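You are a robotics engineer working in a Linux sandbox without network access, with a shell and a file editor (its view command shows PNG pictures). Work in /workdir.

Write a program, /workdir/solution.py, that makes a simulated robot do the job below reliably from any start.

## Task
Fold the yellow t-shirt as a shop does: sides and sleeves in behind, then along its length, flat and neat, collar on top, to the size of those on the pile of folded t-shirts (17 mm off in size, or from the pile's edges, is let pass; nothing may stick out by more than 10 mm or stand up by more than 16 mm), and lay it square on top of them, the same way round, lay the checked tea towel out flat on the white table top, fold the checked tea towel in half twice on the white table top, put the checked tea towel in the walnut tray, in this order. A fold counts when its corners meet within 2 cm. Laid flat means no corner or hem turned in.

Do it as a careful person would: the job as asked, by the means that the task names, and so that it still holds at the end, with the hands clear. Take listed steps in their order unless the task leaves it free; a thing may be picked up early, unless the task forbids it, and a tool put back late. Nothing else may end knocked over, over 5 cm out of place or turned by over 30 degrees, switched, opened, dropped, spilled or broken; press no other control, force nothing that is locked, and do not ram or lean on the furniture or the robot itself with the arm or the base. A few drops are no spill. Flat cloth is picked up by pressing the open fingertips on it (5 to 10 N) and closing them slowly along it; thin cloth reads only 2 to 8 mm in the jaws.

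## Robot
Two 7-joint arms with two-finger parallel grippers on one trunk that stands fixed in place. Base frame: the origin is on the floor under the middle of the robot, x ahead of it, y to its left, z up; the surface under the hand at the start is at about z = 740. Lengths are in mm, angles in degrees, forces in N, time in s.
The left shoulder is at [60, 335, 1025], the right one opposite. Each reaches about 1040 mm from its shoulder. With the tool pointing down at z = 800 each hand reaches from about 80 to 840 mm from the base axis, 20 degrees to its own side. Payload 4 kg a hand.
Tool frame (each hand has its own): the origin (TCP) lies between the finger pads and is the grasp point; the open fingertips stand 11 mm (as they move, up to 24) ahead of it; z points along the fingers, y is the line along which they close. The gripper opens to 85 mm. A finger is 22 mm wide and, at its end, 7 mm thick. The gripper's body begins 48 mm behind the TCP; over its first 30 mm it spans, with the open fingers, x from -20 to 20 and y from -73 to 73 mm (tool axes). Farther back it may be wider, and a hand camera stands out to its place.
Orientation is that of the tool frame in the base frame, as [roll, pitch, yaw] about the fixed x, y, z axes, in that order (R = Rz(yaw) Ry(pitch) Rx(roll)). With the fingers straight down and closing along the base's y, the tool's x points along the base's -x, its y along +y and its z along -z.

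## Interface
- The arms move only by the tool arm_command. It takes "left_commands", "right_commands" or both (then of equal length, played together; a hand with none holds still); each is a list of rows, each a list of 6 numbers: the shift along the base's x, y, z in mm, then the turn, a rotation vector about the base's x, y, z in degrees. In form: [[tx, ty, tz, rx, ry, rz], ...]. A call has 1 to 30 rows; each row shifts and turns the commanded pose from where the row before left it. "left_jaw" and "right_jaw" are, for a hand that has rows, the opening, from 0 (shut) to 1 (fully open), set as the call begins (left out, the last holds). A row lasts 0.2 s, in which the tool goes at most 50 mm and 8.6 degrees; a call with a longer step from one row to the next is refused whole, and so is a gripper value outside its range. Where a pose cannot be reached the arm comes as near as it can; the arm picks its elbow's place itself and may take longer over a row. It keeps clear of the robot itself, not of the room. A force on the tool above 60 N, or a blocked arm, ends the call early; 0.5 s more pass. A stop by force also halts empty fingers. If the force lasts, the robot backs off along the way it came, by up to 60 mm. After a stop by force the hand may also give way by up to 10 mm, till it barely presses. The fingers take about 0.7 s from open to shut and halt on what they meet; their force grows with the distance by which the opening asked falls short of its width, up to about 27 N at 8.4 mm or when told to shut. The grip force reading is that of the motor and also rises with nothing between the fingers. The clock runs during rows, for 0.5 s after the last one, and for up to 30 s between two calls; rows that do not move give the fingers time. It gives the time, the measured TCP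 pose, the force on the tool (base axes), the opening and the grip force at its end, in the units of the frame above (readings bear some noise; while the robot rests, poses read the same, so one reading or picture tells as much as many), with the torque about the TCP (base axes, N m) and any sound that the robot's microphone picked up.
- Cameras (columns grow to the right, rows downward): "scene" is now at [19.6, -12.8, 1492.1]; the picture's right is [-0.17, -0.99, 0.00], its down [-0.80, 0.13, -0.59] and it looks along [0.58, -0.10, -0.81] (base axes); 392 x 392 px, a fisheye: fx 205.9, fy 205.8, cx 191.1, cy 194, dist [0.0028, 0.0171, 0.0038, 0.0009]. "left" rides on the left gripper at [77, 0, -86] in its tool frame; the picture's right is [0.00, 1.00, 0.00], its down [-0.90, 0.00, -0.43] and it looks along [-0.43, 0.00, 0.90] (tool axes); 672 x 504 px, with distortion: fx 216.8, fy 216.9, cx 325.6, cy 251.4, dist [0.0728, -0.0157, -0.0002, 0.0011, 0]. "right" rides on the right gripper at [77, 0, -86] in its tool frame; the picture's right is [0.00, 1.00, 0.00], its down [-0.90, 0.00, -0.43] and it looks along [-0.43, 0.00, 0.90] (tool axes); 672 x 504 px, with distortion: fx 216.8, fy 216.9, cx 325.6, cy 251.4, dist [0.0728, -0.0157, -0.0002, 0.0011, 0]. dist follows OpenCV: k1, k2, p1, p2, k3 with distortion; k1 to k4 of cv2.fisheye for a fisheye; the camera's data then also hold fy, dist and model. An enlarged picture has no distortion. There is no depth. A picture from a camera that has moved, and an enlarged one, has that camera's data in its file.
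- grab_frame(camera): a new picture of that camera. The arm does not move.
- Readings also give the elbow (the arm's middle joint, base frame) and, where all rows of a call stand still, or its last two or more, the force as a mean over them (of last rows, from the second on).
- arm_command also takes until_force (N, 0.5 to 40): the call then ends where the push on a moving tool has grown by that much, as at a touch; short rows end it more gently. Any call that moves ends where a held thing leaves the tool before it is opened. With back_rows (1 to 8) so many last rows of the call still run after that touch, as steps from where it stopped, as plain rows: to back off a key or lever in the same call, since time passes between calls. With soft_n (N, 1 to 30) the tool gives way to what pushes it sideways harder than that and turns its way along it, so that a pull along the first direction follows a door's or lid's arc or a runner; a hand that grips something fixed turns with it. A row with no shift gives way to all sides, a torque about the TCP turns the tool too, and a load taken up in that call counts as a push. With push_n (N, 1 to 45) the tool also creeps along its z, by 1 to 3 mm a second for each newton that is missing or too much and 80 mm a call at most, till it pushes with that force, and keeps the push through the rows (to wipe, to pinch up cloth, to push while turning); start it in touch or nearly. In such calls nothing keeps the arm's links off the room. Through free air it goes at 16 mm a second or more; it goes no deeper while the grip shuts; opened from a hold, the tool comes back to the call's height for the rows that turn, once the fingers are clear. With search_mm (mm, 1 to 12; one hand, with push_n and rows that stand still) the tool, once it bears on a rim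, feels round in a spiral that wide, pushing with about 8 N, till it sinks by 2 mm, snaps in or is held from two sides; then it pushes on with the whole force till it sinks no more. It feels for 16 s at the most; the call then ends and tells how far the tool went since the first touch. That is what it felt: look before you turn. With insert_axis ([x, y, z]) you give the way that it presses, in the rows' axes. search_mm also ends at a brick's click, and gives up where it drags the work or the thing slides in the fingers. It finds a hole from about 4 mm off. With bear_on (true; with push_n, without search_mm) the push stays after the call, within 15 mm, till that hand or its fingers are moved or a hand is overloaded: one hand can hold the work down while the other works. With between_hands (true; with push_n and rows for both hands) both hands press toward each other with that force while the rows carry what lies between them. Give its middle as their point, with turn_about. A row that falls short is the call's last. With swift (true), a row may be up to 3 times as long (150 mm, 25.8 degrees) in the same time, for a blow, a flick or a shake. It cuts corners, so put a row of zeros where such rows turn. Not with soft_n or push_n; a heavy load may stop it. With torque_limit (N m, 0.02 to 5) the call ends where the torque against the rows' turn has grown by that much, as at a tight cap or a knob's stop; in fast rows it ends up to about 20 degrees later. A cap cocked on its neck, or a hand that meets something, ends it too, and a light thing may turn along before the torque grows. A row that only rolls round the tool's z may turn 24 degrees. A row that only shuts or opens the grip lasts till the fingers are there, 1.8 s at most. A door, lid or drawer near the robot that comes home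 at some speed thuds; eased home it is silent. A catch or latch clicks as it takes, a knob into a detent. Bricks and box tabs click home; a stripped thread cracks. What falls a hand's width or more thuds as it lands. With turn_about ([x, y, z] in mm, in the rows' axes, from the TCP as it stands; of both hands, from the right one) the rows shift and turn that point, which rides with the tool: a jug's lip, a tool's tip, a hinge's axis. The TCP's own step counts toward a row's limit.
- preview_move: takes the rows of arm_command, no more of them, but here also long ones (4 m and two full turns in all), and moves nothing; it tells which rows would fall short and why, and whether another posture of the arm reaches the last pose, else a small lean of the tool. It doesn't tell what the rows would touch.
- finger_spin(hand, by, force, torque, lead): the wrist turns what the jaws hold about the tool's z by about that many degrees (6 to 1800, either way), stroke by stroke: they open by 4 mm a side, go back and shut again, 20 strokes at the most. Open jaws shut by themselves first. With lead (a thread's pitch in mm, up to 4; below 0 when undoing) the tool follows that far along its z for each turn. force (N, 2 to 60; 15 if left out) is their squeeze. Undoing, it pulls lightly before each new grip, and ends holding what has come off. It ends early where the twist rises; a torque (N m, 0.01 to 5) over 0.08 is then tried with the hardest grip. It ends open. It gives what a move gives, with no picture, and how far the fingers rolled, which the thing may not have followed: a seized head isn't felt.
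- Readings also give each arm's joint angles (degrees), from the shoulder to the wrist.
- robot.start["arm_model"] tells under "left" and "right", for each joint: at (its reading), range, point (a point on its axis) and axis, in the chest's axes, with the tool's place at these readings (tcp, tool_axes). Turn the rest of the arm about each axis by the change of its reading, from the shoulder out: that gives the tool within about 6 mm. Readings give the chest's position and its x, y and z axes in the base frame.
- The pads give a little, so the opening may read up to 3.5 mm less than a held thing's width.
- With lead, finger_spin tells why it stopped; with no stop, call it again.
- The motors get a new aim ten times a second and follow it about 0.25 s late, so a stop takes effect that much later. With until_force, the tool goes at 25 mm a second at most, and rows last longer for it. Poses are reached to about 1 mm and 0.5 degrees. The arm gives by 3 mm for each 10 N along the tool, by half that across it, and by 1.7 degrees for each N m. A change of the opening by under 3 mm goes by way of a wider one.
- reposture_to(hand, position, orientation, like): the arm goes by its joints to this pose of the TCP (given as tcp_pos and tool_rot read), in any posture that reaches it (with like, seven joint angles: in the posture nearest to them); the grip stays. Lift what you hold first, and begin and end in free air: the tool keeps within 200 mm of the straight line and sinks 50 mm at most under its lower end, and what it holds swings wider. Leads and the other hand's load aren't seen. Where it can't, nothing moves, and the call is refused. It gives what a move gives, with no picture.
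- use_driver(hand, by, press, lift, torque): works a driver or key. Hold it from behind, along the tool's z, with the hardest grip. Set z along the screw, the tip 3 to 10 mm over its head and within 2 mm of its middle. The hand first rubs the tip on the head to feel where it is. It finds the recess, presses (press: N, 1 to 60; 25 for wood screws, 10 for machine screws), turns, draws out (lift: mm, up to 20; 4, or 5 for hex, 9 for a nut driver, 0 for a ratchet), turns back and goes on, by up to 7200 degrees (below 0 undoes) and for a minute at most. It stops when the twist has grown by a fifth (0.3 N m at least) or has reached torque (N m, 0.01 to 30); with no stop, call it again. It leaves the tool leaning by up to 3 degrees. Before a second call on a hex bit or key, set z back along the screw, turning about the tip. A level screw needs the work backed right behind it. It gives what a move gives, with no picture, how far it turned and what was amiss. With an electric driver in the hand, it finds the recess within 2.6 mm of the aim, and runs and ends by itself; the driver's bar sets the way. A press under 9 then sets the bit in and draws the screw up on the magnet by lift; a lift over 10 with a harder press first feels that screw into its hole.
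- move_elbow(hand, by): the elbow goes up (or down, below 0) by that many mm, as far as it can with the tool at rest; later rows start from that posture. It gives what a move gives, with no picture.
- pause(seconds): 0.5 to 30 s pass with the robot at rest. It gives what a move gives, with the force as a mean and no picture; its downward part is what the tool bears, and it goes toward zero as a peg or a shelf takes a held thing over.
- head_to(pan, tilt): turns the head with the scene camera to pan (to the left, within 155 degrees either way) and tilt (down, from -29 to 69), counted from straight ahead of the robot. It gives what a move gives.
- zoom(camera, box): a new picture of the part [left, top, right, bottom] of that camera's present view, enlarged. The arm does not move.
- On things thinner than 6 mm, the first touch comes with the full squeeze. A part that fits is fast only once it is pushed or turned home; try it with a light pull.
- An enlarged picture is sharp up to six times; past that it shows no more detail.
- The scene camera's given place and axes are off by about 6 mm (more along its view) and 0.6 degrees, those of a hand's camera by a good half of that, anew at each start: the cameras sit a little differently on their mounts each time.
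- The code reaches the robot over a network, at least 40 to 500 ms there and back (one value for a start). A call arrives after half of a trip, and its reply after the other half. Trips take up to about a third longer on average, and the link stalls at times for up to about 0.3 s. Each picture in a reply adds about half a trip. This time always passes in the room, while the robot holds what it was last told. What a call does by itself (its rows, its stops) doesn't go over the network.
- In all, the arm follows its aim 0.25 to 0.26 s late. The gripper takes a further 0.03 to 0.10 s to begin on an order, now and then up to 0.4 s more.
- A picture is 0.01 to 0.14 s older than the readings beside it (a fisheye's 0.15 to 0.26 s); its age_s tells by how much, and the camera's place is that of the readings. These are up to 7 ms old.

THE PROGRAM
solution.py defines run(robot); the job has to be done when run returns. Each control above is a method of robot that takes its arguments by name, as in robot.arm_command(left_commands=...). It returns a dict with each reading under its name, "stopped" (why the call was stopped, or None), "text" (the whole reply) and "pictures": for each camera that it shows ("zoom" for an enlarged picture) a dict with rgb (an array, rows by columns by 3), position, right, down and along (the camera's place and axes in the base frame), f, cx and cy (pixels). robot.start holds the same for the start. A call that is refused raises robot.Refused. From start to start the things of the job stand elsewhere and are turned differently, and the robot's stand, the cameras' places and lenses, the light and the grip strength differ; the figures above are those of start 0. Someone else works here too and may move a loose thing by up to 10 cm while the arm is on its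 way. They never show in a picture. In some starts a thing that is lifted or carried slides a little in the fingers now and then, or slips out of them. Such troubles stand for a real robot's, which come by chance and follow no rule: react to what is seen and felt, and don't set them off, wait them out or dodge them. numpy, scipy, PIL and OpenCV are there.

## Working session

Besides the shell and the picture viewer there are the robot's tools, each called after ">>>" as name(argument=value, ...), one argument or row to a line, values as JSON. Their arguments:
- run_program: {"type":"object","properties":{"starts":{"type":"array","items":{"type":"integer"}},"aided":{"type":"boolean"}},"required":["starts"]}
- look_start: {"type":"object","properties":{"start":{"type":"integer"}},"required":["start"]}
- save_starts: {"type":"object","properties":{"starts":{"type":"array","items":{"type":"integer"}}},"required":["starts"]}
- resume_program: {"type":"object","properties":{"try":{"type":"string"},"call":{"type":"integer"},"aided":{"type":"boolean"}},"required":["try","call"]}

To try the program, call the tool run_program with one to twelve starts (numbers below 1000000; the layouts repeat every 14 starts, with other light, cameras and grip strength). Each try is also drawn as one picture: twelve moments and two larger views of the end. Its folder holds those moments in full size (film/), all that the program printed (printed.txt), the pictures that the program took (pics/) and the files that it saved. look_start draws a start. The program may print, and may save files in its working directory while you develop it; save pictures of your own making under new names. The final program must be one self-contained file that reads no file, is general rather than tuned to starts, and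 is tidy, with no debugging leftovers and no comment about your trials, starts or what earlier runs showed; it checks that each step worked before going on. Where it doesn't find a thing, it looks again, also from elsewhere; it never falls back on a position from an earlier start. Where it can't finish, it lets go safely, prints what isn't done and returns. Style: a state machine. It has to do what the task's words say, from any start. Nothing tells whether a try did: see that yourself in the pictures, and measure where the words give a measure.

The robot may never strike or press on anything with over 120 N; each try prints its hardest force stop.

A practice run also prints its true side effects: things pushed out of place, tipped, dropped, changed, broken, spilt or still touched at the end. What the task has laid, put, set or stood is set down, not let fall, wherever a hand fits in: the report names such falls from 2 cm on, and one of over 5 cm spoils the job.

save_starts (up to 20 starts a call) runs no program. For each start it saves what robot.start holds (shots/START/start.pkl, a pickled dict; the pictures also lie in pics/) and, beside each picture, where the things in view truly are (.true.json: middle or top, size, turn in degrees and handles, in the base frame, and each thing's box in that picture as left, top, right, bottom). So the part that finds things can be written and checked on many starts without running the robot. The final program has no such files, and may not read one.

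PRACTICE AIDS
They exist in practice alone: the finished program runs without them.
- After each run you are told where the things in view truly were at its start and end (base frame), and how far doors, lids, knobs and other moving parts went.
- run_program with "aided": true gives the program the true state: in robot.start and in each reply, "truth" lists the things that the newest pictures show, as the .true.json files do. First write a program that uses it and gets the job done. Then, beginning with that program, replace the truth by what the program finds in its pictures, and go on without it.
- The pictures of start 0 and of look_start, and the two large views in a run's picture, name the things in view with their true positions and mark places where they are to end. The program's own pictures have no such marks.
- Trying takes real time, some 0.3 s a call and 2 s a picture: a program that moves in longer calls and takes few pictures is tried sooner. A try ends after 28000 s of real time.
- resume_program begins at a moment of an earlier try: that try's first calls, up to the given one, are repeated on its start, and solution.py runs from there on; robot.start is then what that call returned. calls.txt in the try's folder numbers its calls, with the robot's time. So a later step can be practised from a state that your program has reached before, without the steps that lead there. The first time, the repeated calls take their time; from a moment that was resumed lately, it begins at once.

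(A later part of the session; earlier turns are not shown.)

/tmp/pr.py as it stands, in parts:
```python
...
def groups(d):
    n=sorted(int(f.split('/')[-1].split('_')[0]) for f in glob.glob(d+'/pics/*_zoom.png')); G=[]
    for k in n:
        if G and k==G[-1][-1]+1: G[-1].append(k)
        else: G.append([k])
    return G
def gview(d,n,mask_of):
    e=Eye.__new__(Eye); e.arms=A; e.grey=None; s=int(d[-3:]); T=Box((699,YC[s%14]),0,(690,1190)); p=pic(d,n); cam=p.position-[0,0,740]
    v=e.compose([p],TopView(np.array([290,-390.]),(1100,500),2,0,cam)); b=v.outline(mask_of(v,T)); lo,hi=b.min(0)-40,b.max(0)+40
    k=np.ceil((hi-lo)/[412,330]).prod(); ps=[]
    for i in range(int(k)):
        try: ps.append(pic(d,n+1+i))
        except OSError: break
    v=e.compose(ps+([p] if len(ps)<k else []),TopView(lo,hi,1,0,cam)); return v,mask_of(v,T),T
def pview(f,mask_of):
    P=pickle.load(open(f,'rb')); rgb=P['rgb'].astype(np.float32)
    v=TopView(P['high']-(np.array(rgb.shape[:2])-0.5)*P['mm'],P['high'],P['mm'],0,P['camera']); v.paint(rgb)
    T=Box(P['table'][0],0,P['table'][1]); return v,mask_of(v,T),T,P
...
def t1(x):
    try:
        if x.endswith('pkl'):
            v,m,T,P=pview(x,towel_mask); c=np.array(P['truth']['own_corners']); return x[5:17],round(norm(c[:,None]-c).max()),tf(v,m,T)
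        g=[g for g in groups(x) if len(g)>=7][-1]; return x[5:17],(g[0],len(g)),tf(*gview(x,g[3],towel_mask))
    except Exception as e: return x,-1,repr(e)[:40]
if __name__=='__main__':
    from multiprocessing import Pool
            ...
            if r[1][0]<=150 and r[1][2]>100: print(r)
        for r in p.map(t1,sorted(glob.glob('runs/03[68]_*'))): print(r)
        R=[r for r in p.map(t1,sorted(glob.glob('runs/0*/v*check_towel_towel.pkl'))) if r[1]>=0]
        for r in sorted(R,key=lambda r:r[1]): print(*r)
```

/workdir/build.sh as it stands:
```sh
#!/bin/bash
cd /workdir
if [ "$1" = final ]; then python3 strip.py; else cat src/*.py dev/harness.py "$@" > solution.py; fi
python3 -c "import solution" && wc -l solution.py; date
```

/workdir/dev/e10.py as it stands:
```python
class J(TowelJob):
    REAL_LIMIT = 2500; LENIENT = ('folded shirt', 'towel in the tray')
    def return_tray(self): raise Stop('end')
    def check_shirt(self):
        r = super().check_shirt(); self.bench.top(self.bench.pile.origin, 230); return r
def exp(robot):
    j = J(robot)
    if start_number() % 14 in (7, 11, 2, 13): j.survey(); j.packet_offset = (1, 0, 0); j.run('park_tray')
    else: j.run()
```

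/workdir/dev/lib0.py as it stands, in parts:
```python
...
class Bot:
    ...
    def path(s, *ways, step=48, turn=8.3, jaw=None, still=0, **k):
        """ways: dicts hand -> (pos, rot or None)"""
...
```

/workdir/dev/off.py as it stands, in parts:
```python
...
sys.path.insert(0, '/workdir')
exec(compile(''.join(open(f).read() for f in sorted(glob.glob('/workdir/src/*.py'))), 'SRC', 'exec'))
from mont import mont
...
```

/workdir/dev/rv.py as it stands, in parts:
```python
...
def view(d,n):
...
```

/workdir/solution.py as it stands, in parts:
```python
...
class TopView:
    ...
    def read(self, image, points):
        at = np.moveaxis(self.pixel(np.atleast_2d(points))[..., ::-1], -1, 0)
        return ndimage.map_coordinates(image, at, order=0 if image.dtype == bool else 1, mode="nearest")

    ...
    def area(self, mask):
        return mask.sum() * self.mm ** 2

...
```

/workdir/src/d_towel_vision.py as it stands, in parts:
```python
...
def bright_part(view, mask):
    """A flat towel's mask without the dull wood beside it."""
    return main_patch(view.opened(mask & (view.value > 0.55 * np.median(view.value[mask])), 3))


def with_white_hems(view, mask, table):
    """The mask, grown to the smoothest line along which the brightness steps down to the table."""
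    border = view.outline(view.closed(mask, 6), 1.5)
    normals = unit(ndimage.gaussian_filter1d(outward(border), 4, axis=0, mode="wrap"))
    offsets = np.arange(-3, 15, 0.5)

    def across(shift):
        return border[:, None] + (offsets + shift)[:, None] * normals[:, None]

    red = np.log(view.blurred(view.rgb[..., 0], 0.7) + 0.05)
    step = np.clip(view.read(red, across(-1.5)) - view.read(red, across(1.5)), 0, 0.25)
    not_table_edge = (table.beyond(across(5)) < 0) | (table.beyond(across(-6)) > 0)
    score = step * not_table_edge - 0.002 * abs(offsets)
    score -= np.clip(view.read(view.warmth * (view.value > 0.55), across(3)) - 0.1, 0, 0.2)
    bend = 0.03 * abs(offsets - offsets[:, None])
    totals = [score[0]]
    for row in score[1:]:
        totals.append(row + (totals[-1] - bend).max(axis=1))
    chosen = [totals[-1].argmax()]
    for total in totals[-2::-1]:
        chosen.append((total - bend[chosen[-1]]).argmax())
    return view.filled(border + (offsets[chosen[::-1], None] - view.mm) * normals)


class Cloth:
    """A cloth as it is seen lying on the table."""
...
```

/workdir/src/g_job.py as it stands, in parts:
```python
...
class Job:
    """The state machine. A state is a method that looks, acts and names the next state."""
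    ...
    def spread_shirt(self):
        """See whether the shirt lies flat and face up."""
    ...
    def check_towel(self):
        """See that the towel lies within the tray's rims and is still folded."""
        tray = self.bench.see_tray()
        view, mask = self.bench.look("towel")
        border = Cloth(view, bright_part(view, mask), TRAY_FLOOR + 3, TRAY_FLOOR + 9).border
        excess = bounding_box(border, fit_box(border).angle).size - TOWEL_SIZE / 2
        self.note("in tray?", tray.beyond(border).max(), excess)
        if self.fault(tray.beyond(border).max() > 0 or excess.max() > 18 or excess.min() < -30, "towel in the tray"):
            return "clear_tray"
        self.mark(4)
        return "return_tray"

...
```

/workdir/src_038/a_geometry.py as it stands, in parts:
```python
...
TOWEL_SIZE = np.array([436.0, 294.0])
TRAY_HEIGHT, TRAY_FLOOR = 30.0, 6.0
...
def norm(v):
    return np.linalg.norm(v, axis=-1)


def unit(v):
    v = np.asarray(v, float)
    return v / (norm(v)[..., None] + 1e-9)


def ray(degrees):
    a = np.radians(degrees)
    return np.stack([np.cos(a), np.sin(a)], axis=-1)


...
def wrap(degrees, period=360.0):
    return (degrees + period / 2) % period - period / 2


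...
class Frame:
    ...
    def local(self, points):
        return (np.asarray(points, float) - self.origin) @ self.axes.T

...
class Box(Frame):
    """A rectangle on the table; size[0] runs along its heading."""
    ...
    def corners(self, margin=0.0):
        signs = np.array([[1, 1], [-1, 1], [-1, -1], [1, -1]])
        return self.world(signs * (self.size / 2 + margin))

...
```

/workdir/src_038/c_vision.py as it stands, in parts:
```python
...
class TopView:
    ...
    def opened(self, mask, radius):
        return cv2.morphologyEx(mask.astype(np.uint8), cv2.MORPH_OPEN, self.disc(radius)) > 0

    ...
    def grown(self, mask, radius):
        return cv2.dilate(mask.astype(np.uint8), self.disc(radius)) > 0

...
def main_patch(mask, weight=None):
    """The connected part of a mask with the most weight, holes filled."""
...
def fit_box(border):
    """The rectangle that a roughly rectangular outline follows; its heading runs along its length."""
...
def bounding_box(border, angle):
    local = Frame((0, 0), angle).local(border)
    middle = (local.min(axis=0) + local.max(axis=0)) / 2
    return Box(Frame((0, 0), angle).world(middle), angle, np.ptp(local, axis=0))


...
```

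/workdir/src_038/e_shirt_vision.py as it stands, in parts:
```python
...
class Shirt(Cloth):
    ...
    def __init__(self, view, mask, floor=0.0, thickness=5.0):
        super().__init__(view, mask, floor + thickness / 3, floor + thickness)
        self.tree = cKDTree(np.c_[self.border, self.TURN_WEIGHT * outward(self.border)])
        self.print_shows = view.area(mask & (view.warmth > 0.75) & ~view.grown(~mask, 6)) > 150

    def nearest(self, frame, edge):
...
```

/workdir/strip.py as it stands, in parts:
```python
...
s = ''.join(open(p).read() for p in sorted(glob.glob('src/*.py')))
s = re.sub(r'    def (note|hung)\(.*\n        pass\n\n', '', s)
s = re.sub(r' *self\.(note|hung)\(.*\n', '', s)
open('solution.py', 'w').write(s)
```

View /workdir/viz/m.jpg

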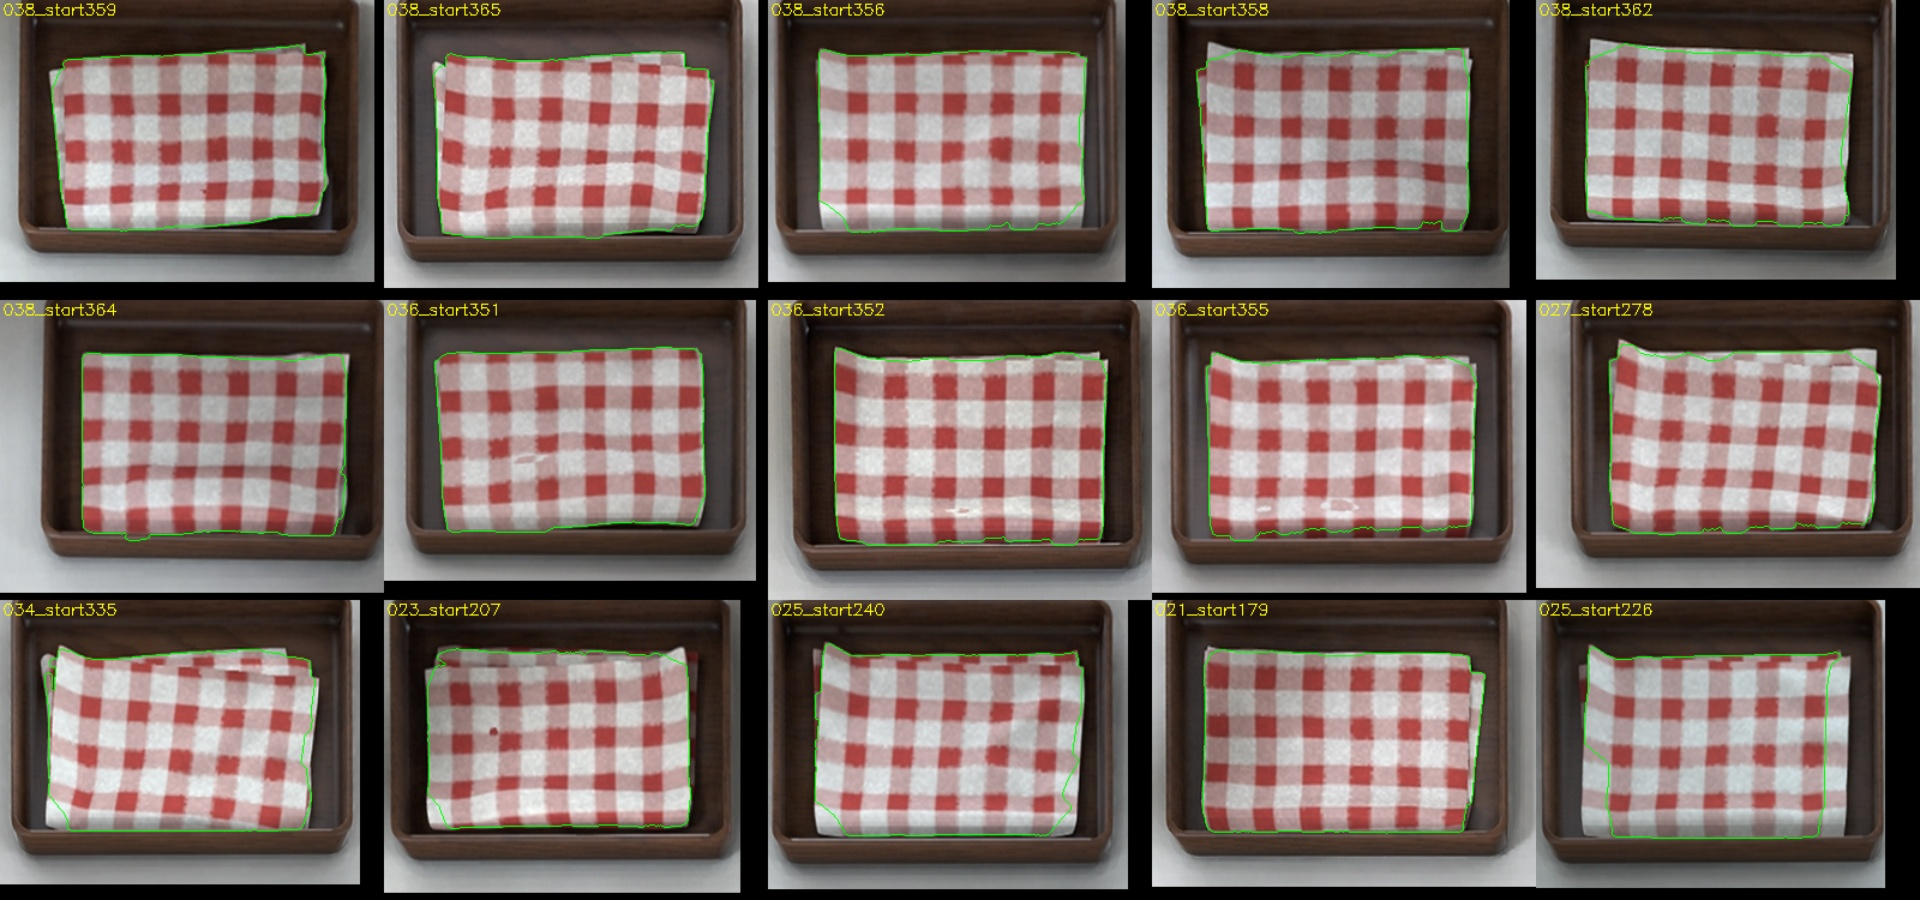

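```bash
cd /workdir; grep -n "^def main_patch" -A12 src/*.py; cat > /tmp/pr3.py <<'EOF'
import sys; sys.path.insert(0,'/tmp')
from pr import *
TR={356:13,357:10,358:15,359:34,361:10,362:8,363:11,364:15,365:33,346:99,351:22,355:20}
def whole(view,mask):
    light=(view.value>0.65*np.median(view.value[mask]))&(view.yellowness<0.1+0.4*view.warmth)
    return main_patch(view.opened(mask|light&view.grown(mask,22),1.5))
def one(x):
    try:
        if x.endswith('pkl'): v,m,T,P=pview(x,towel_mask); c=np.array(P['truth']['own_corners']); t=round(norm(c[:,None]-c).max())
        else: v,m,T=gview(x,[g for g in groups(x) if len(g)>=7][-1][3],towel_mask); t=TR.get(int(x[-3:]),12)
    except Exception as e: return None
    m=whole(v,bright_part(v,m)); b=Cloth(v,m,TRAY_FLOOR+3,TRAY_FLOOR+9).border; bb=bounding_box(b,wrap(fit_box(b).angle-90,180)+90); loc=bb.local(b)
    loss=[((bb.size/2*[a,c]-loc)@unit([a,c])).min() for a,c in ((1,1),(-1,1),(-1,-1),(1,-1))]
    im=np.clip(v.rgb[:,:,::-1]*170,0,255).astype(np.uint8).copy(); cs,_=cv2.findContours(m.astype(np.uint8),cv2.RETR_EXTERNAL,cv2.CHAIN_APPROX_NONE); cv2.drawContours(im,cs,-1,(0,255,0),2)
    im=np.pad(im,((0,200),(0,200),(0,0)))[:250,:320].copy(); cv2.putText(im,x[5:8]+x[13:17]+' %d'%t,(2,22),0,0.8,(0,255,255),2)
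    return t,x[5:17],(bb.size-TOWEL_SIZE/2).round(1).tolist(),np.round(loss).tolist(),im
if __name__=='__main__':
    from multiprocessing import Pool
    with Pool(8) as p: R=[r for r in p.map(one,[d for d in sorted(glob.glob('runs/03[68]_*')) if d[-3:]!='349']+sorted(glob.glob('runs/0*/v*check_towel_towel.pkl'))) if r]
    R.sort(key=lambda r:r[:2])
    for r in R: print(*r[:4])
    ims=[r[4] for r in R][:70]; ims+=[ims[0]*0]*(-len(ims)%10)
    cv2.imwrite('viz/m.jpg',cv2.resize(np.vstack([np.hstack(ims[i:i+10]) for i in range(0,len(ims),10)]),None,fx=.6,fy=.6,interpolation=cv2.INTER_AREA))
EOF
timeout 100 python3 /tmp/pr3.py
```

```text
src/c_vision.py:99:def main_patch(mask, weight=None):
src/c_vision.py-100-    """The connected part of a mask with the most weight, holes filled."""
src/c_vision.py-101-    labels, count = ndimage.label(mask)
src/c_vision.py-102-    if count == 0:
src/c_vision.py-103-        return mask
src/c_vision.py-104-    sums = ndimage.sum_labels(mask if weight is None else weight, labels, range(1, count + 1))
src/c_vision.py-105-    return ndimage.binary_fill_holes(labels == 1 + sums.argmax())
src/c_vision.py-106-
src/c_vision.py-107-
src/c_vision.py-108-class Eye:
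src/c_vision.py-109-    """Looks with the head camera, which is aimed once and then calibrated on the fingertips."""
src/c_vision.py-110-
src/c_vision.py-111-    def __init__(self, arms):
7 021_start181 [0.2, -1.9] [3.0, 6.0, 5.0, 5.0]
8 027_start268 [1.2, 2.6] [6.0, 8.0, 7.0, 3.0]
8 027_start272 [1.7, -1.8] [6.0, 8.0, 5.0, 4.0]
8 038_start362 [2.1, -1.9] [8.0, 8.0, 6.0, 4.0]
9 023_start193 [5.6, -3.1] [4.0, 9.0, 8.0, 6.0]
9 025_start231 [0.7, 1.1] [3.0, 10.0, 8.0, 3.0]
10 023_start223 [-0.3, -1.2] [3.0, 7.0, 4.0, 7.0]
10 027_start273 [0.1, 1.3] [4.0, 7.0, 6.0, 3.0]
10 034_start324 [-0.4, -0.1] [5.0, 7.0, 5.0, 6.0]
10 038_start357 [2.6, 0.7] [6.0, 8.0, 3.0, 4.0]
10 038_start361 [1.6, -4.0] [5.0, 7.0, 4.0, 3.0]
11 038_start363 [1.1, 5.4] [8.0, 6.0, 4.0, 2.0]
12 025_start251 [-1.3, -2.1] [4.0, 6.0, 6.0, 7.0]
12 027_start269 [6.5, -1.5] [6.0, 16.0, 7.0, 4.0]
12 034_start343 [-0.7, -1.8] [3.0, 6.0, 3.0, 5.0]
12 036_start344 [-0.1, -2.2] [5.0, 9.0, 5.0, 2.0]
12 036_start345 [-1.3, 0.4] [8.0, 9.0, 3.0, 4.0]
12 036_start347 [0.4, 2.1] [4.0, 4.0, 2.0, 3.0]
12 036_start350 [-1.4, -2.8] [4.0, 9.0, 5.0, 5.0]
12 036_start352 [6.7, 13.0] [9.0, 10.0, 10.0, 3.0]
12 036_start353 [0.5, 1.1] [7.0, 8.0, 3.0, 4.0]
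12 036_start354 [1.3, 0.4] [10.0, 9.0, 3.0, 3.0]
13 023_start217 [1.5, -0.1] [5.0, 5.0, 4.0, 7.0]
13 027_start274 [0.3, -0.6] [4.0, 5.0, 5.0, 3.0]
13 027_start276 [2.6, 0.1] [8.0, 11.0, 5.0, 5.0]
13 038_start356 [3.0, -0.4] [5.0, 10.0, 8.0, 3.0]
14 021_start156 [5.6, -1.2] [5.0, 9.0, 7.0, 6.0]
14 025_start226 [1.1, 5.7] [5.0, 7.0, 7.0, 5.0]
14 028_start305 [-1.2, -0.8] [5.0, 4.0, 3.0, 3.0]
14 034_start321 [4.6, -3.0] [8.0, 6.0, 6.0, 7.0]
15 018_start67/ [9.3, 10.0] [13.0, 9.0, 11.0, 15.0]
15 025_start263 [0.4, 2.8] [4.0, 6.0, 5.0, 3.0]
15 028_start291 [-0.8, -0.9] [4.0, 6.0, 2.0, 3.0]
15 028_start293 [4.0, 4.4] [10.0, 9.0, 9.0, 6.0]
15 038_start358 [7.2, 6.0] [9.0, 9.0, 8.0, 8.0]
15 038_start364 [0.5, 2.9] [8.0, 13.0, 2.0, 2.0]
16 021_start179 [12.7, 0.4] [4.0, 16.0, 13.0, 3.0]
16 025_start237 [2.1, 7.2] [6.0, 11.0, 10.0, 7.0]
16 027_start266 [5.4, 5.5] [6.0, 10.0, 11.0, 9.0]
17 023_start203 [4.1, -2.1] [2.0, 5.0, 5.0, 11.0]
17 025_start245 [3.8, 6.6] [7.0, 14.0, 9.0, 7.0]
17 025_start254 [0.7, 0.8] [6.0, 9.0, 3.0, 5.0]
17 025_start265 [0.2, 4.4] [5.0, 7.0, 6.0, 5.0]
17 027_start270 [-0.8, 0.2] [4.0, 6.0, 3.0, 2.0]
18 025_start235 [0.9, 5.4] [6.0, 8.0, 6.0, 2.0]
18 025_start240 [3.0, 6.6] [4.0, 10.0, 11.0, 7.0]
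18 027_start271 [1.0, -0.5] [9.0, 10.0, 4.0, 3.0]
20 034_start329 [6.6, -2.3] [9.0, 6.0, 5.0, 8.0]
20 036_start355 [4.0, 3.4] [6.0, 12.0, 12.0, 5.0]
22 036_start351 [1.5, -0.5] [8.0, 10.0, 7.0, 6.0]
25 023_start207 [-2.1, -3.5] [3.0, 6.0, 5.0, 11.0]
26 025_start249 [1.1, -1.9] [4.0, 6.0, 5.0, 3.0]
26 027_start278 [5.5, 8.6] [8.0, 15.0, 12.0, 8.0]
33 038_start365 [11.8, 5.0] [10.0, 18.0, 19.0, 7.0]
34 038_start359 [7.6, -4.9] [11.0, 14.0, 6.0, 8.0]
35 017_start67/ [-1.1, 2.3] [10.0, 7.0, 14.0, 12.0]
41 034_start335 [8.9, 1.7] [7.0, 12.0, 15.0, 7.0]
51 011_start72/ [18.6, 17.5] [19.0, 23.0, 25.0, 11.0]
55 023_start195 [13.6, 9.7] [16.0, 8.0, 16.0, 20.0]
90 011_start83/ [2.2, 19.7] [20.0, 16.0, 16.0, 27.0]
92 011_start69/ [-0.3, 55.9] [31.0, 55.0, 16.0, 13.0]
99 036_start346 [-3.1, 15.5] [12.0, 8.0, 20.0, 18.0]
106 010_start45/ [4.6, 18.6] [16.0, 32.0, 25.0, 11.0]
127 020_start67/ [15.8, 4.1] [19.0, 12.0, 8.0, 28.0]
129 011_start67/ [18.9, 77.5] [56.0, 55.0, 32.0, 3.0]
191 011_start91/ [34.7, 84.4] [63.0, 33.0, 39.0, 7.0]
194 011_start77/ [35.0, 67.7] [49.0, 49.0, 39.0, 9.0]
198 011_start95/ [34.5, 67.1] [49.0, 46.0, 34.0, 1.0]
207 011_start58/ [23.8, 78.3] [42.0, 59.0, 26.0, 10.0]
242 011_start55/ [75.2, 62.1] [122.0, 51.0, 6.0, 24.0]
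253 011_start86/ [89.1, 48.2] [35.0, 41.0, 71.0, 24.0]
```

View /workdir/viz/m.jpg

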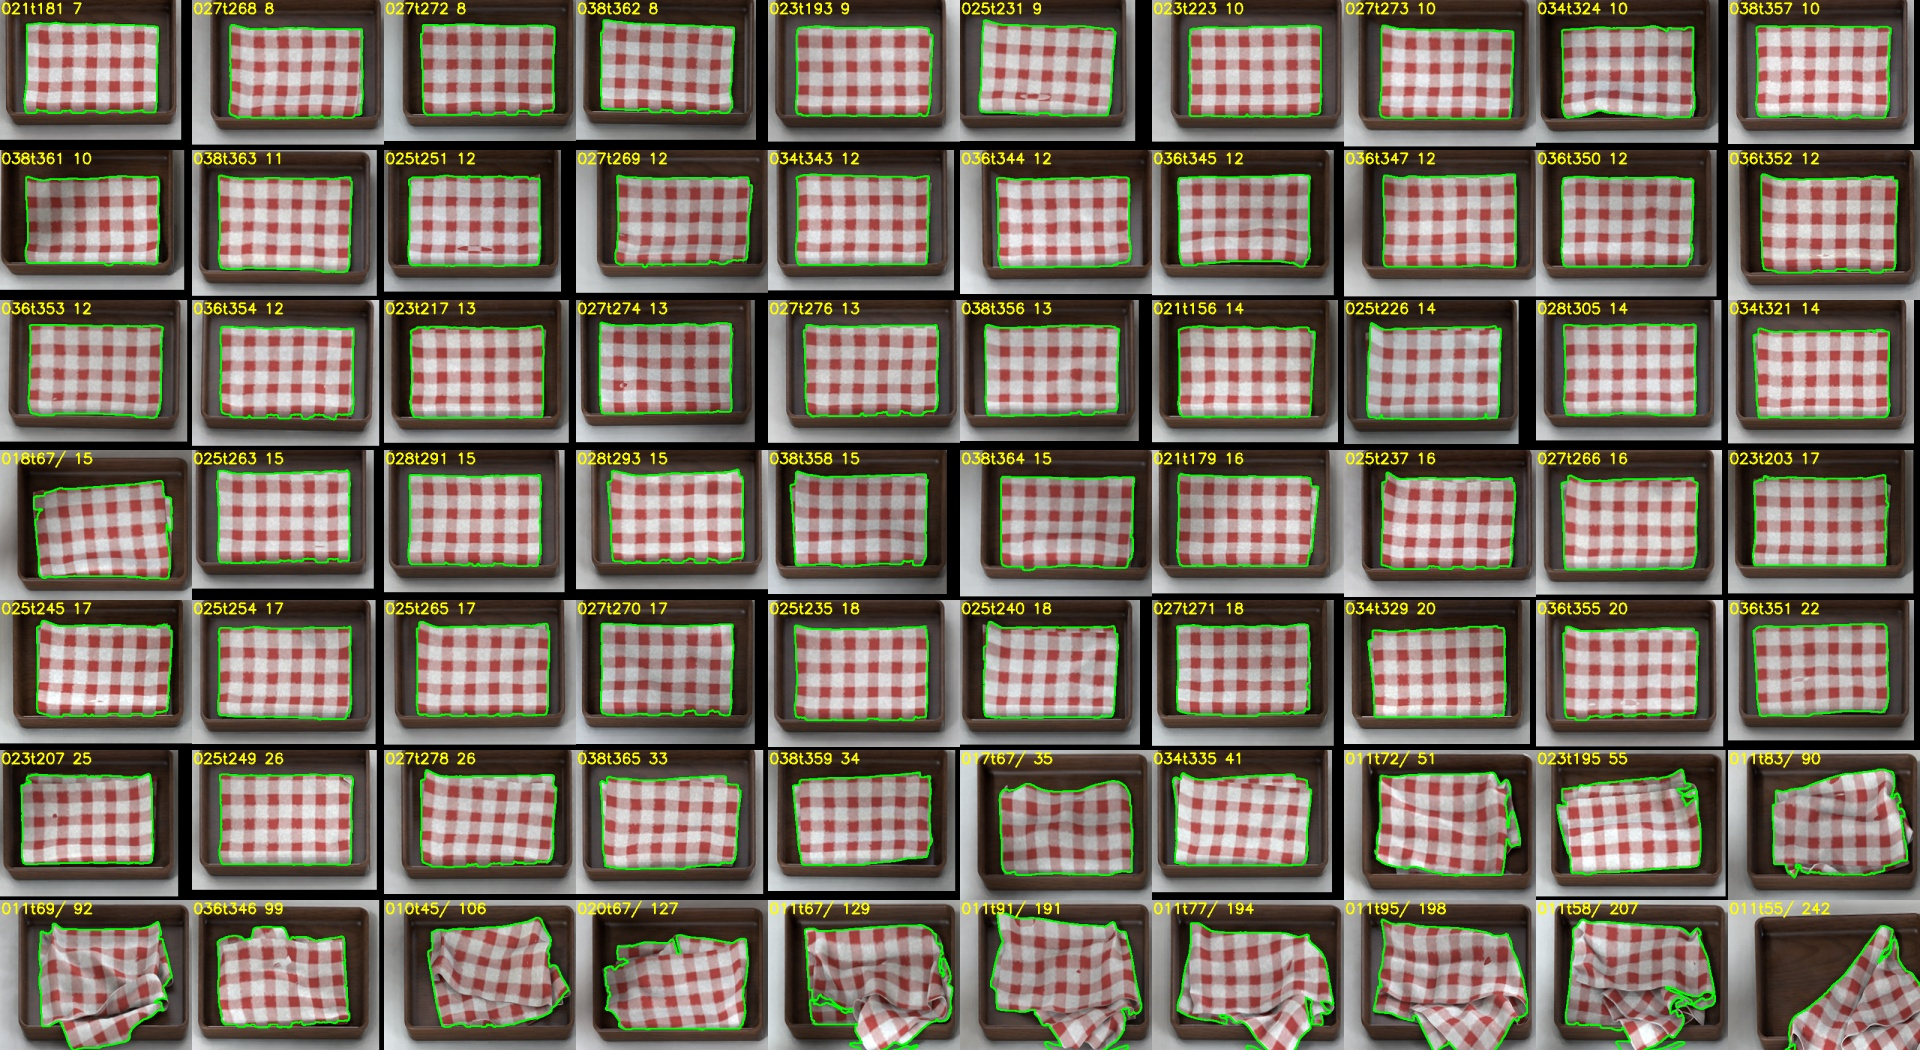

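```bash
cd /workdir; cat > /tmp/p3.py <<'EOF'
def sub(p,a,b):
    p='/workdir/src/'+p; s=open(p).read(); assert s.count(a)==1,(p,a); open(p,'w').write(s.replace(a,b))
sub('e_shirt_vision.py','''        self.print_shows = view.area(mask & (view.warmth > 0.75) & ~view.grown(~mask, 6)) > 150
''','''        red = view.warmth > np.maximum(0.4, view.yellowness)
        self.print_shows = view.area(mask & red & ~view.grown(~mask, 6)) > 150
''')
sub('d_towel_vision.py','''def with_white_hems(''','''def with_light_edges(view, mask):
    """The mask, grown over the white edges that show against the dark tray."""
    light = (view.value > 0.65 * np.median(view.value[mask])) & (view.yellowness < 0.1 + 0.4 * view.warmth)
    return main_patch(view.opened(mask | light & view.grown(mask, 22), 1.5))


def with_white_hems(''')
sub('g_job.py','''"""See that the towel lies within the tray's rims and is still folded."""''','''"""See that the towel lies within the tray's rims, still folded: shifted layers make its corners stepped."""''')
sub('g_job.py','''        border = Cloth(view, bright_part(view, mask), TRAY_FLOOR + 3, TRAY_FLOOR + 9).border
        excess = bounding_box(border, fit_box(border).angle).size - TOWEL_SIZE / 2
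''','''        border = Cloth(view, with_light_edges(view, bright_part(view, mask)), TRAY_FLOOR + 3, TRAY_FLOOR + 9).border
        box = bounding_box(border, fit_box(border).angle)
        excess = box.size - TOWEL_SIZE / 2
        diagonals = ray(box.angle + np.arange(45, 360, 90)).T
        steps = (box.corners() @ diagonals).max(axis=0) - (border @ diagonals).max(axis=0)
''')
sub('g_job.py','''excess.max() > 18 or excess.min() < -30, "towel in the tray"):''','''excess.max() > 18 or excess.min() < -30 or steps.mean() > 9.5,
                      "towel in the tray"):''')
EOF
python3 /tmp/p3.py; grep -n "def corners" -A3 src/a_geometry.py
./build.sh dev/common.py dev/e10.py; (timeout 40 python3 dev/fake6.py 7 2>&1 | tail -3 | rev | cut -c1-200 | rev; timeout 60 python3 dev/fake4.py 0 5 2>&1 | tail -6 | cut -c1-160)
./build.sh final; awk 'length>120' solution.py; diff final_038.py solution.py
cat > /tmp/pr4.py <<'EOF'
import sys,io,contextlib; sys.path.insert(0,'/tmp')
from pr import *
from pr3 import TR
from types import SimpleNamespace as N
from collections import Counter
def job(v,m,tray=None):
    j=Job.__new__(Job); j.done=dict.fromkeys(Job.STEPS,False); j.visits=Counter(spread_shirt=2); j.tries=Counter(); j.bench=N(look=lambda n:(v,m),see_tray=lambda:tray); return j
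def one(x):
    try:
        if x.endswith('pkl'):
            v,m,T,P=pview(x,towel_mask); c=np.array(P['truth']['own_corners']); t=round(norm(c[:,None]-c).max())
        else: v,m,T=gview(x,[g for g in groups(x) if len(g)>=7][-1][3],towel_mask); t=TR.get(int(x[-3:]),12); P={}
    except Exception as e: return None
    w=P.get('all',{}).get('linen tray')
    tray=Box(w['top'][:2],w['yaw'],TRAY_SIZE) if w else Box(v.points[m].mean(0),90,TRAY_SIZE)
    with contextlib.redirect_stdout(io.StringIO()): return t,x[5:17],job(v,m,tray).check_towel()
if __name__=='__main__':
    from multiprocessing import Pool
    for n in (124,146,168,188,294,339,379): print(n,job(*gview('runs/038_start360',n,shirt_mask)[:2]).spread_shirt())
    with Pool(8) as p: R=[r for r in p.map(one,[d for d in sorted(glob.glob('runs/03[68]_*')) if d[-3:]!='349']+sorted(glob.glob('runs/0*/v*check_towel_towel.pkl'))) if r]
    print(Counter((r[0]<=20,r[2]) for r in R)); print([r for r in R if (r[0]<=20)!=(r[2]=='return_tray')]); print([r for r in R if r[1][:3]=='038'])
    ims=[cv2.imread('runs/038_start%d/film.png'%s)[735:875,220:500] for s in range(356,366)]
    cv2.imwrite('viz/m.jpg',cv2.resize(np.vstack([np.hstack((ims+[ims[0]*0]*2)[i:i+3]) for i in (0,3,6,9)]),None,fx=2.2,fy=2.2,interpolation=cv2.INTER_CUBIC))
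EOF
timeout 100 python3 /tmp/pr4.py
```

```text
87:    def corners(self, margin=0.0):
88-        signs = np.array([[1, 1], [-1, 1], [-1, -1], [1, -1]])
89-        return self.world(signs * (self.size / 2 + margin))
90-
2291 solution.py
sol.Stop: ok
0 y0 30.0 sim 231 cpu 3 tray->[884, -385, 96]/7 d_s:0 heap->[488, 370] shi:37 shi:2 fir:19 heap->[924, 370] fir:58 sec:13 _pi:5 pile->[486, -170, 90] ont:58 ont
sol.Stop: ok
5 y0 30.0 sim 228 cpu 3 tray->[844, -385, 96]/7 d_s:0 heap->[488, 370] shi:37 shi:2 fir:19 heap->[924, 370] fir:57 sec:20 _pi:4 pile->[547, -171, 97] ont:67 ont
2151 solution.py
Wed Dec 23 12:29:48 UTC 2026
758a759,764
> def with_light_edges(view, mask):
>     """The mask, grown over the white edges that show against the dark tray."""
>     light = (view.value > 0.65 * np.median(view.value[mask])) & (view.yellowness < 0.1 + 0.4 * view.warmth)
>     return main_patch(view.opened(mask | light & view.grown(mask, 22), 1.5))
> 
> 
964c970,971
<         self.print_shows = view.area(mask & (view.warmth > 0.75) & ~view.grown(~mask, 6)) > 150
---
>         red = view.warmth > np.maximum(0.4, view.yellowness)
>         self.print_shows = view.area(mask & red & ~view.grown(~mask, 6)) > 150
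2104c2111
<         """See that the towel lies within the tray's rims and is still folded."""
---
>         """See that the towel lies within the tray's rims, still folded: shifted layers make its corners stepped."""
2107,2109c2114,2120
<         border = Cloth(view, bright_part(view, mask), TRAY_FLOOR + 3, TRAY_FLOOR + 9).border
<         excess = bounding_box(border, fit_box(border).angle).size - TOWEL_SIZE / 2
<         if self.fault(tray.beyond(border).max() > 0 or excess.max() > 18 or excess.min() < -30, "towel in the tray"):
---
>         border = Cloth(view, with_light_edges(view, bright_part(view, mask)), TRAY_FLOOR + 3, TRAY_FLOOR + 9).border
>         box = bounding_box(border, fit_box(border).angle)
>         excess = box.size - TOWEL_SIZE / 2
>         diagonals = ray(box.angle + np.arange(45, 360, 90)).T
>         steps = (box.corners() @ diagonals).max(axis=0) - (border @ diagonals).max(axis=0)
>         if self.fault(tray.beyond(border).max() > 0 or excess.max() > 18 or excess.min() < -30 or steps.mean() > 9.5,
>                       "towel in the tray"):
124 fold_first_side
146 lift_shirt
168 lift_shirt
188 fold_first_side
294 lift_shirt
339 fold_first_side
379 lift_shirt
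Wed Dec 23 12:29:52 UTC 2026bash: rev: command not found
bash: rev: command not found
multiprocessing.pool.RemoteTraceback: 
"""
Traceback (most recent call last):
  File "/tmp/pr4.py", line 15, in one
    tray=Box(w['top'][:2],w['yaw'],TRAY_SIZE) if w else Box(v.points[m].mean(0),90,TRAY_SIZE)
                                   ^^^^^^^^^
NameError: name 'TRAY_SIZE' is not defined
"""

The above exception was the direct cause of the following exception:

Traceback (most recent call last):
  File "/tmp/pr4.py", line 20, in <module>
    with Pool(8) as p: R=[r for r in p.map(one,[d for d in sorted(glob.glob('runs/03[68]_*')) if d[-3:]!='349']+sorted(glob.glob('runs/0*/v*check_towel_towel.pkl'))) if r]
                                     ~~~~~^^^^^^^^^^^^^^^^^^^^^^^^^^^^^^^^^^^^^^^^^^^^^^^^^^^^^^^^^^^^^^^^^^^^^^^^^^^^^^^^^^^^^^^^^^^^^^^^^^^^^^^^^^^^^^^^^^^^^^^^^^^
NameError: name 'TRAY_SIZE' is not defined
```

View /workdir/viz/m.jpg

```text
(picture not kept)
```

```bash
cd /workdir; grep -n "^TRAY\|TRAY_HEIGHT.*=" solution.py | head -4; sed -i 's/TRAY_SIZE/(270,196)/g' /tmp/pr4.py; timeout 100 python3 /tmp/pr4.py
```

```text
18:TRAY_HEIGHT, TRAY_FLOOR = 30.0, 6.0
124 fold_first_side
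146 lift_shirt
168 lift_shirt
188 fold_first_side
294 lift_shirt
339 fold_first_side
379 lift_shirt
Counter({(True, 'return_tray'): 48, (False, 'clear_tray'): 19, (False, 'return_tray'): 3, (True, 'clear_tray'): 1})
[(22, '036_start351', 'return_tray'), (15, '018_start67/', 'clear_tray'), (25, '023_start207', 'return_tray'), (26, '025_start249', 'return_tray')]
[(13, '038_start356', 'return_tray'), (10, '038_start357', 'return_tray'), (15, '038_start358', 'return_tray'), (34, '038_start359', 'clear_tray'), (10, '038_start361', 'return_tray'), (8, '038_start362', 'return_tray'), (11, '038_start363', 'return_tray'), (15, '038_start364', 'return_tray'), (33, '038_start365', 'clear_tray')]
```

View /workdir/viz/m.jpg

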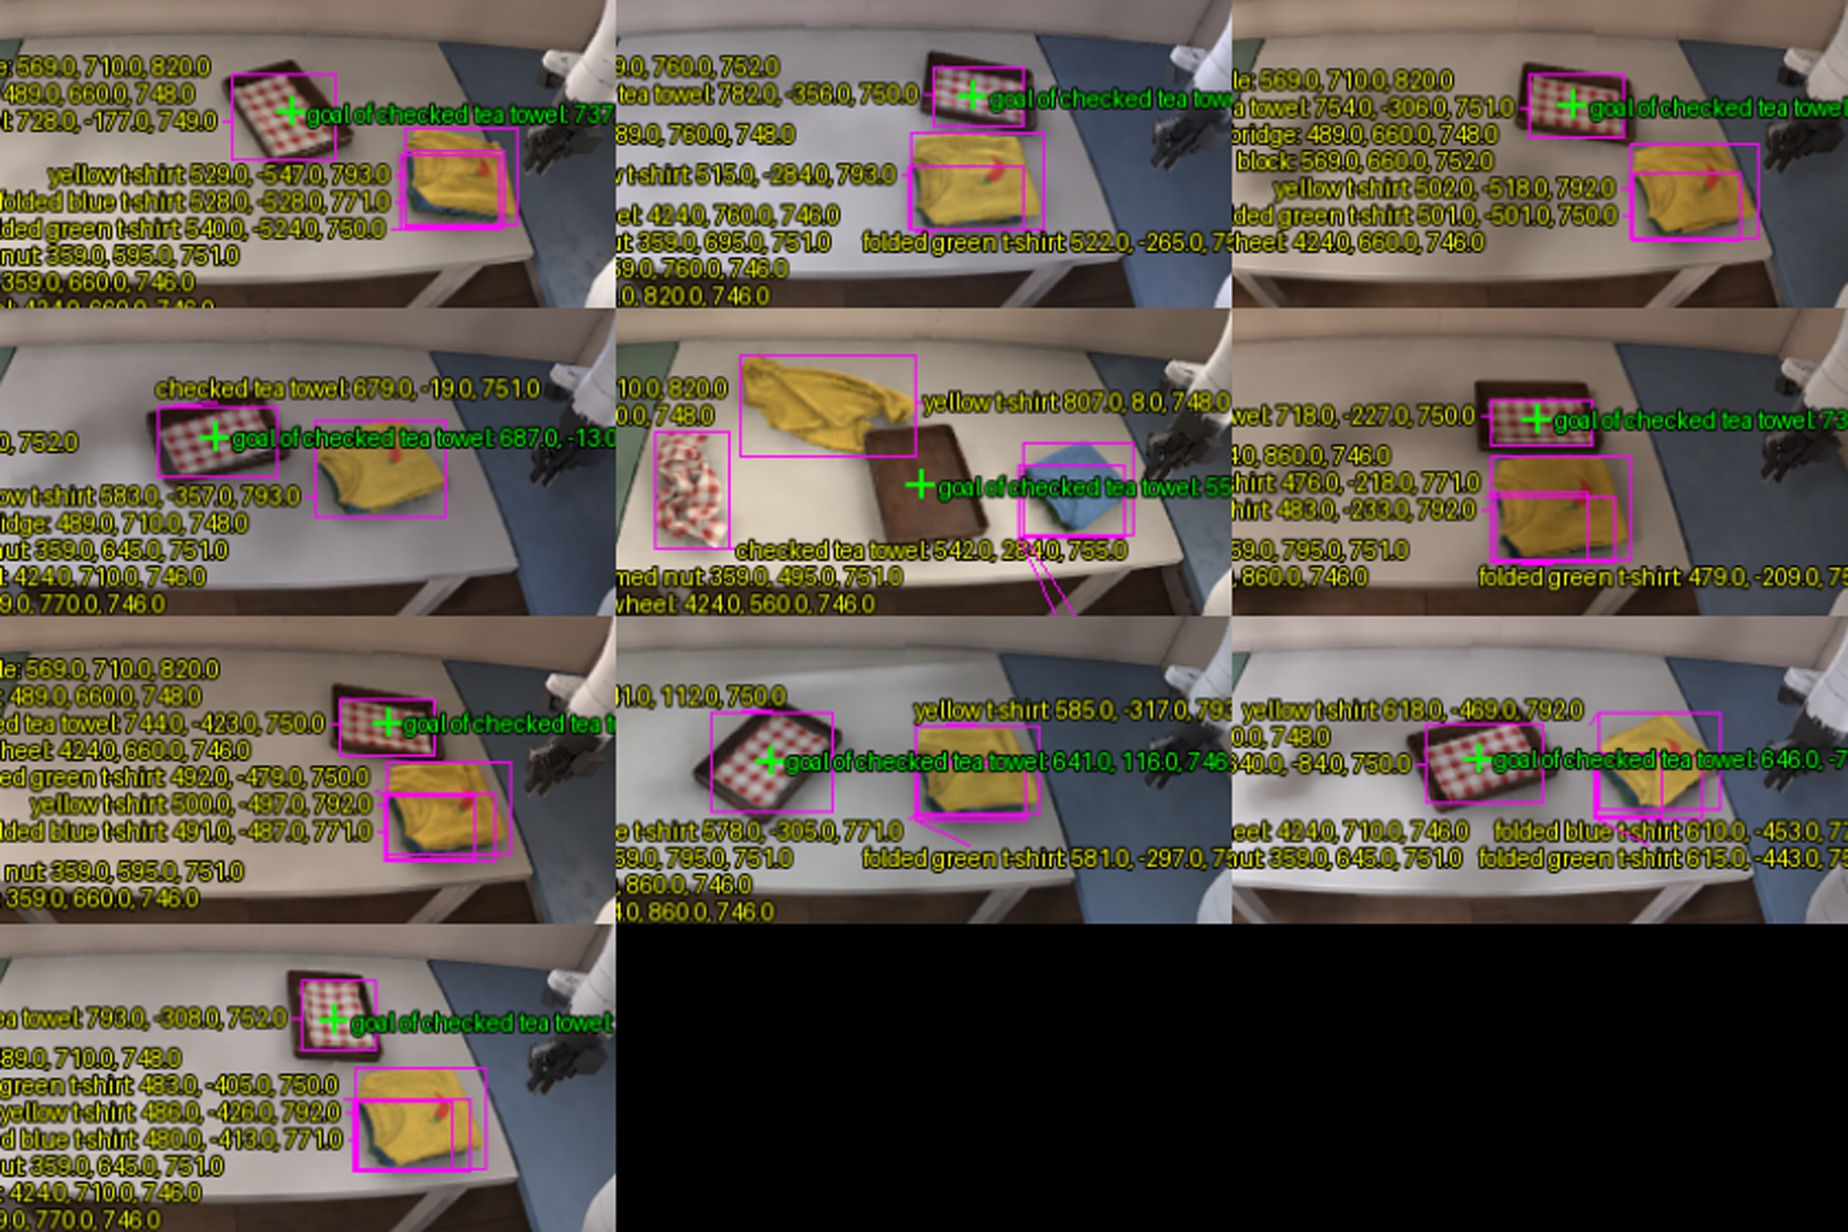

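```bash
cd /workdir; ./build.sh dev/common.py dev/e10.py >/dev/null; timeout 60 python3 dev/fake6.py 7 2>&1 | tail -1 | tail -c 200; ./build.sh final; cp solution.py final_039.py; awk 'length>120' solution.py; python3 -c "import solution; print(solution.run)"; python3 -m pyflakes solution.py 2>&1 | head -3; grep -nE "^(import|from) " solution.py; grep -nE "open\(|pickle|imread|imwrite|truth|self\.note|_CutOff|time\.time|start [0-9]|trial" solution.py; grep -n "print(" solution.py; head -8 solution.py; tail -3 solution.py
```

```text
l quarter_towel check_fold edge_towel fetch_tray fetch_tray edge_towel load_tray check_towel clear_tray clear_tray return_pile return_pile return_pile return_pile return_pile return_tray return_tray 
2151 solution.py
<function run at 0x7f99b971b740>
python3.13: No module named pyflakes
2:import contextlib
3:import functools
4:import itertools
5:from collections import Counter
7:import cv2
8:import numpy as np
9:from scipy import ndimage, optimize, special
10:from scipy.spatial import cKDTree
11:from scipy.spatial.transform import Rotation
1873:    def lies_open(self, least_area, shortfall, corner_loss):
1889:        flat = (self.lies_open(0.938 - 0.002 * curl, 23.5 + 0.7 * curl, 14 + curl / 2)
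1892:        self.mark(2, flat and self.lies_open(0.93, 31, 18) and self.bench.table.beyond(towel.border).max() < 0)
1893:        if not self.lies_open(*self.WORTH_STROKING[0]):
1899:        if not stroked or not flat and any(self.lies_open(*limits) for limits in self.WORTH_STROKING[stroked:]):
549:    def footprint(self, mask, near_height, far_height):
703:    return fit_box(view.footprint(view.filled(hull), 0, TRAY_HEIGHT))
733:    return collar_first(view.footprint(top, height - 11, height - 11))
796:        self.border = view.footprint(mask, near_height, far_height)
1587:                print(f"{state}: {setback}")
1591:        print("Not done: " + "; ".join(left) if left else "The job is done.")
1595:        print(f"Giving up in {state}.")
2146:            print(f"The {what} is not neat; doing it again.")
"""Fold a crumpled t-shirt onto its pile; spread a tea towel, fold it and put it in a tray."""
import contextlib
import functools
import itertools
from collections import Counter

import cv2
import numpy as np

def run(robot):
    Job(robot).run()
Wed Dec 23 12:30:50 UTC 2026
```

```bash
cd /workdir; mv src src_039; cp -r src_038 src; ./build.sh dev/common.py dev/e10.py >/dev/null; echo "before the change:"; timeout 60 python3 dev/fake6.py 7 2>&1 | tail -1 | tail -c 160; rm -rf src; cp -r src_039 src; grep -n -i "check_towel\|load_tray\|clear_tray\|tray" dev/fake6.py | cut -c1-260; ./build.sh final; cmp solution.py final_039.py && echo same
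```

```text
before the change:
alve_towel check_fold edge_towel edge_towel quarter_towel check_fold edge_towel fetch_tray fetch_tray edge_towel load_tray check_towel return_tray return_tray 
3:sys.path.insert(0, '/workdir/dev'); from fake import Fake; from fake4 import YC, PILE, TRAY
8:    W = dict(pile=Box(p[:2], p[2] + 90, (223, 182)), tray=Box(TRAY[L][:2], TRAY[L][2], (270, 194)), towel=Box((560, YC[L] + 360), 20, (260, 200)), bad=bad)
11:    D.overview = overview; g['find_pile'] = lambda *a: W['pile']; g['find_tray'] = lambda *a: W['tray']; g['Arms'].feel_height = lambda *a: 40
18:    D.look = look; B0 = D.__mro__[1]; J = g['Job']; tg = B0.tray_grips
24:    D.tray_grips = grips
25:    after(D, 'slide_tray', lambda B, *a: W.update(tray=Box(W['route'][-1, :2], W['route'][-1, 2], B.tray.size)))
29:    def intray(B, *a): W.update(towel=Box(W['tray'].origin, 90, (218 + 60 * W['bad'], 146)), bad=0)
30:    after(D, 'lift_over_rim', intray)
33:    g['TowelJob'].res = lambda *a: None; g['J'].LENIENT = (); g['J'].return_tray = J.return_tray
34:    f = Fake(n); t = time.process_time(); j = g['J'](g['Spy'](f)); j.survey(); j.packet_offset = (1, 0, 0); j.run('park_tray')
2151 solution.py
same
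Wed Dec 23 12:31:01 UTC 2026
```

```bash
cd /workdir; sed -n 12,18p dev/fake6.py | cut -c1-300; sed -n 26,40p dev/fake6.py | cut -c1-220
```

```text
    def look(B, name):
        B.arms.withdraw(); b = W['towel']; pts = b.corners()
        v = g['TopView'](pts.min(0) - 40, pts.max(0) + 40, 1.0, 0, np.array([20, 0, 750.])); m = v.filled(pts)
        l = np.floor((b.local(v.points) + b.size / 2) / 21).astype(int) % 2; k = (1 - l).sum(-1)
        rgb = np.ones(v.shape + (3,), np.float32); rgb[m] = np.array([[1.2, 1.2, 1.2], [1.2, .8, .8], [1.1, .25, .25]])[k[m]]; v.paint(rgb); B.cloth_borders['towel'] = g['resample'](pts, 12)
        return v, g['towel_mask'](v, B.table)
    D.look = look; B0 = D.__mro__[1]; J = g['Job']; tg = B0.tray_grips
    after(D, 'lift_and_lay', lambda B, *a: W.update(towel=Box(B.spot(265), 88 * (n % 2) * (W['towel'].size[0] < 400), (436, 294))))
    after(D, 'trail_out', lambda B, *a: W.update(towel=Box(B.spot(a[3] if len(a) > 3 else 230), 88, (436, 120))))
    after(D, 'fold_over', lambda B, *a: W.update(towel=Box(B.spot(200), 91, (218, 146)) if W['towel'].size.max() < 400 else Box(B.spot(305), 91, (294, 218))))
    def intray(B, *a): W.update(towel=Box(W['tray'].origin, 90, (218 + 60 * W['bad'], 146)), bad=0)
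    after(D, 'lift_over_rim', intray)
    def slid(j, depth): s = j.folded_size() - 2; W.update(towel=Box((j.bench.spot(depth + s[0] / 2)[0], W['towel'].origin[1]), 0, s))
    after(J, 'slide_towel', slid)
    g['TowelJob'].res = lambda *a: None; g['J'].LENIENT = (); g['J'].return_tray = J.return_tray
    f = Fake(n); t = time.process_time(); j = g['J'](g['Spy'](f)); j.survey(); j.packet_offset = (1, 0, 0); j.run('park_tray')
    print(n, 'sim %.0f cpu %.0f' % (f.t, time.process_time() - t), flush=True); os.system("grep STATE log.txt | cut -d' ' -f2 | tr '\\n' ' '; echo")
for a in sys.argv[1:]: go(abs(int(a)), int(a) < 0)
```

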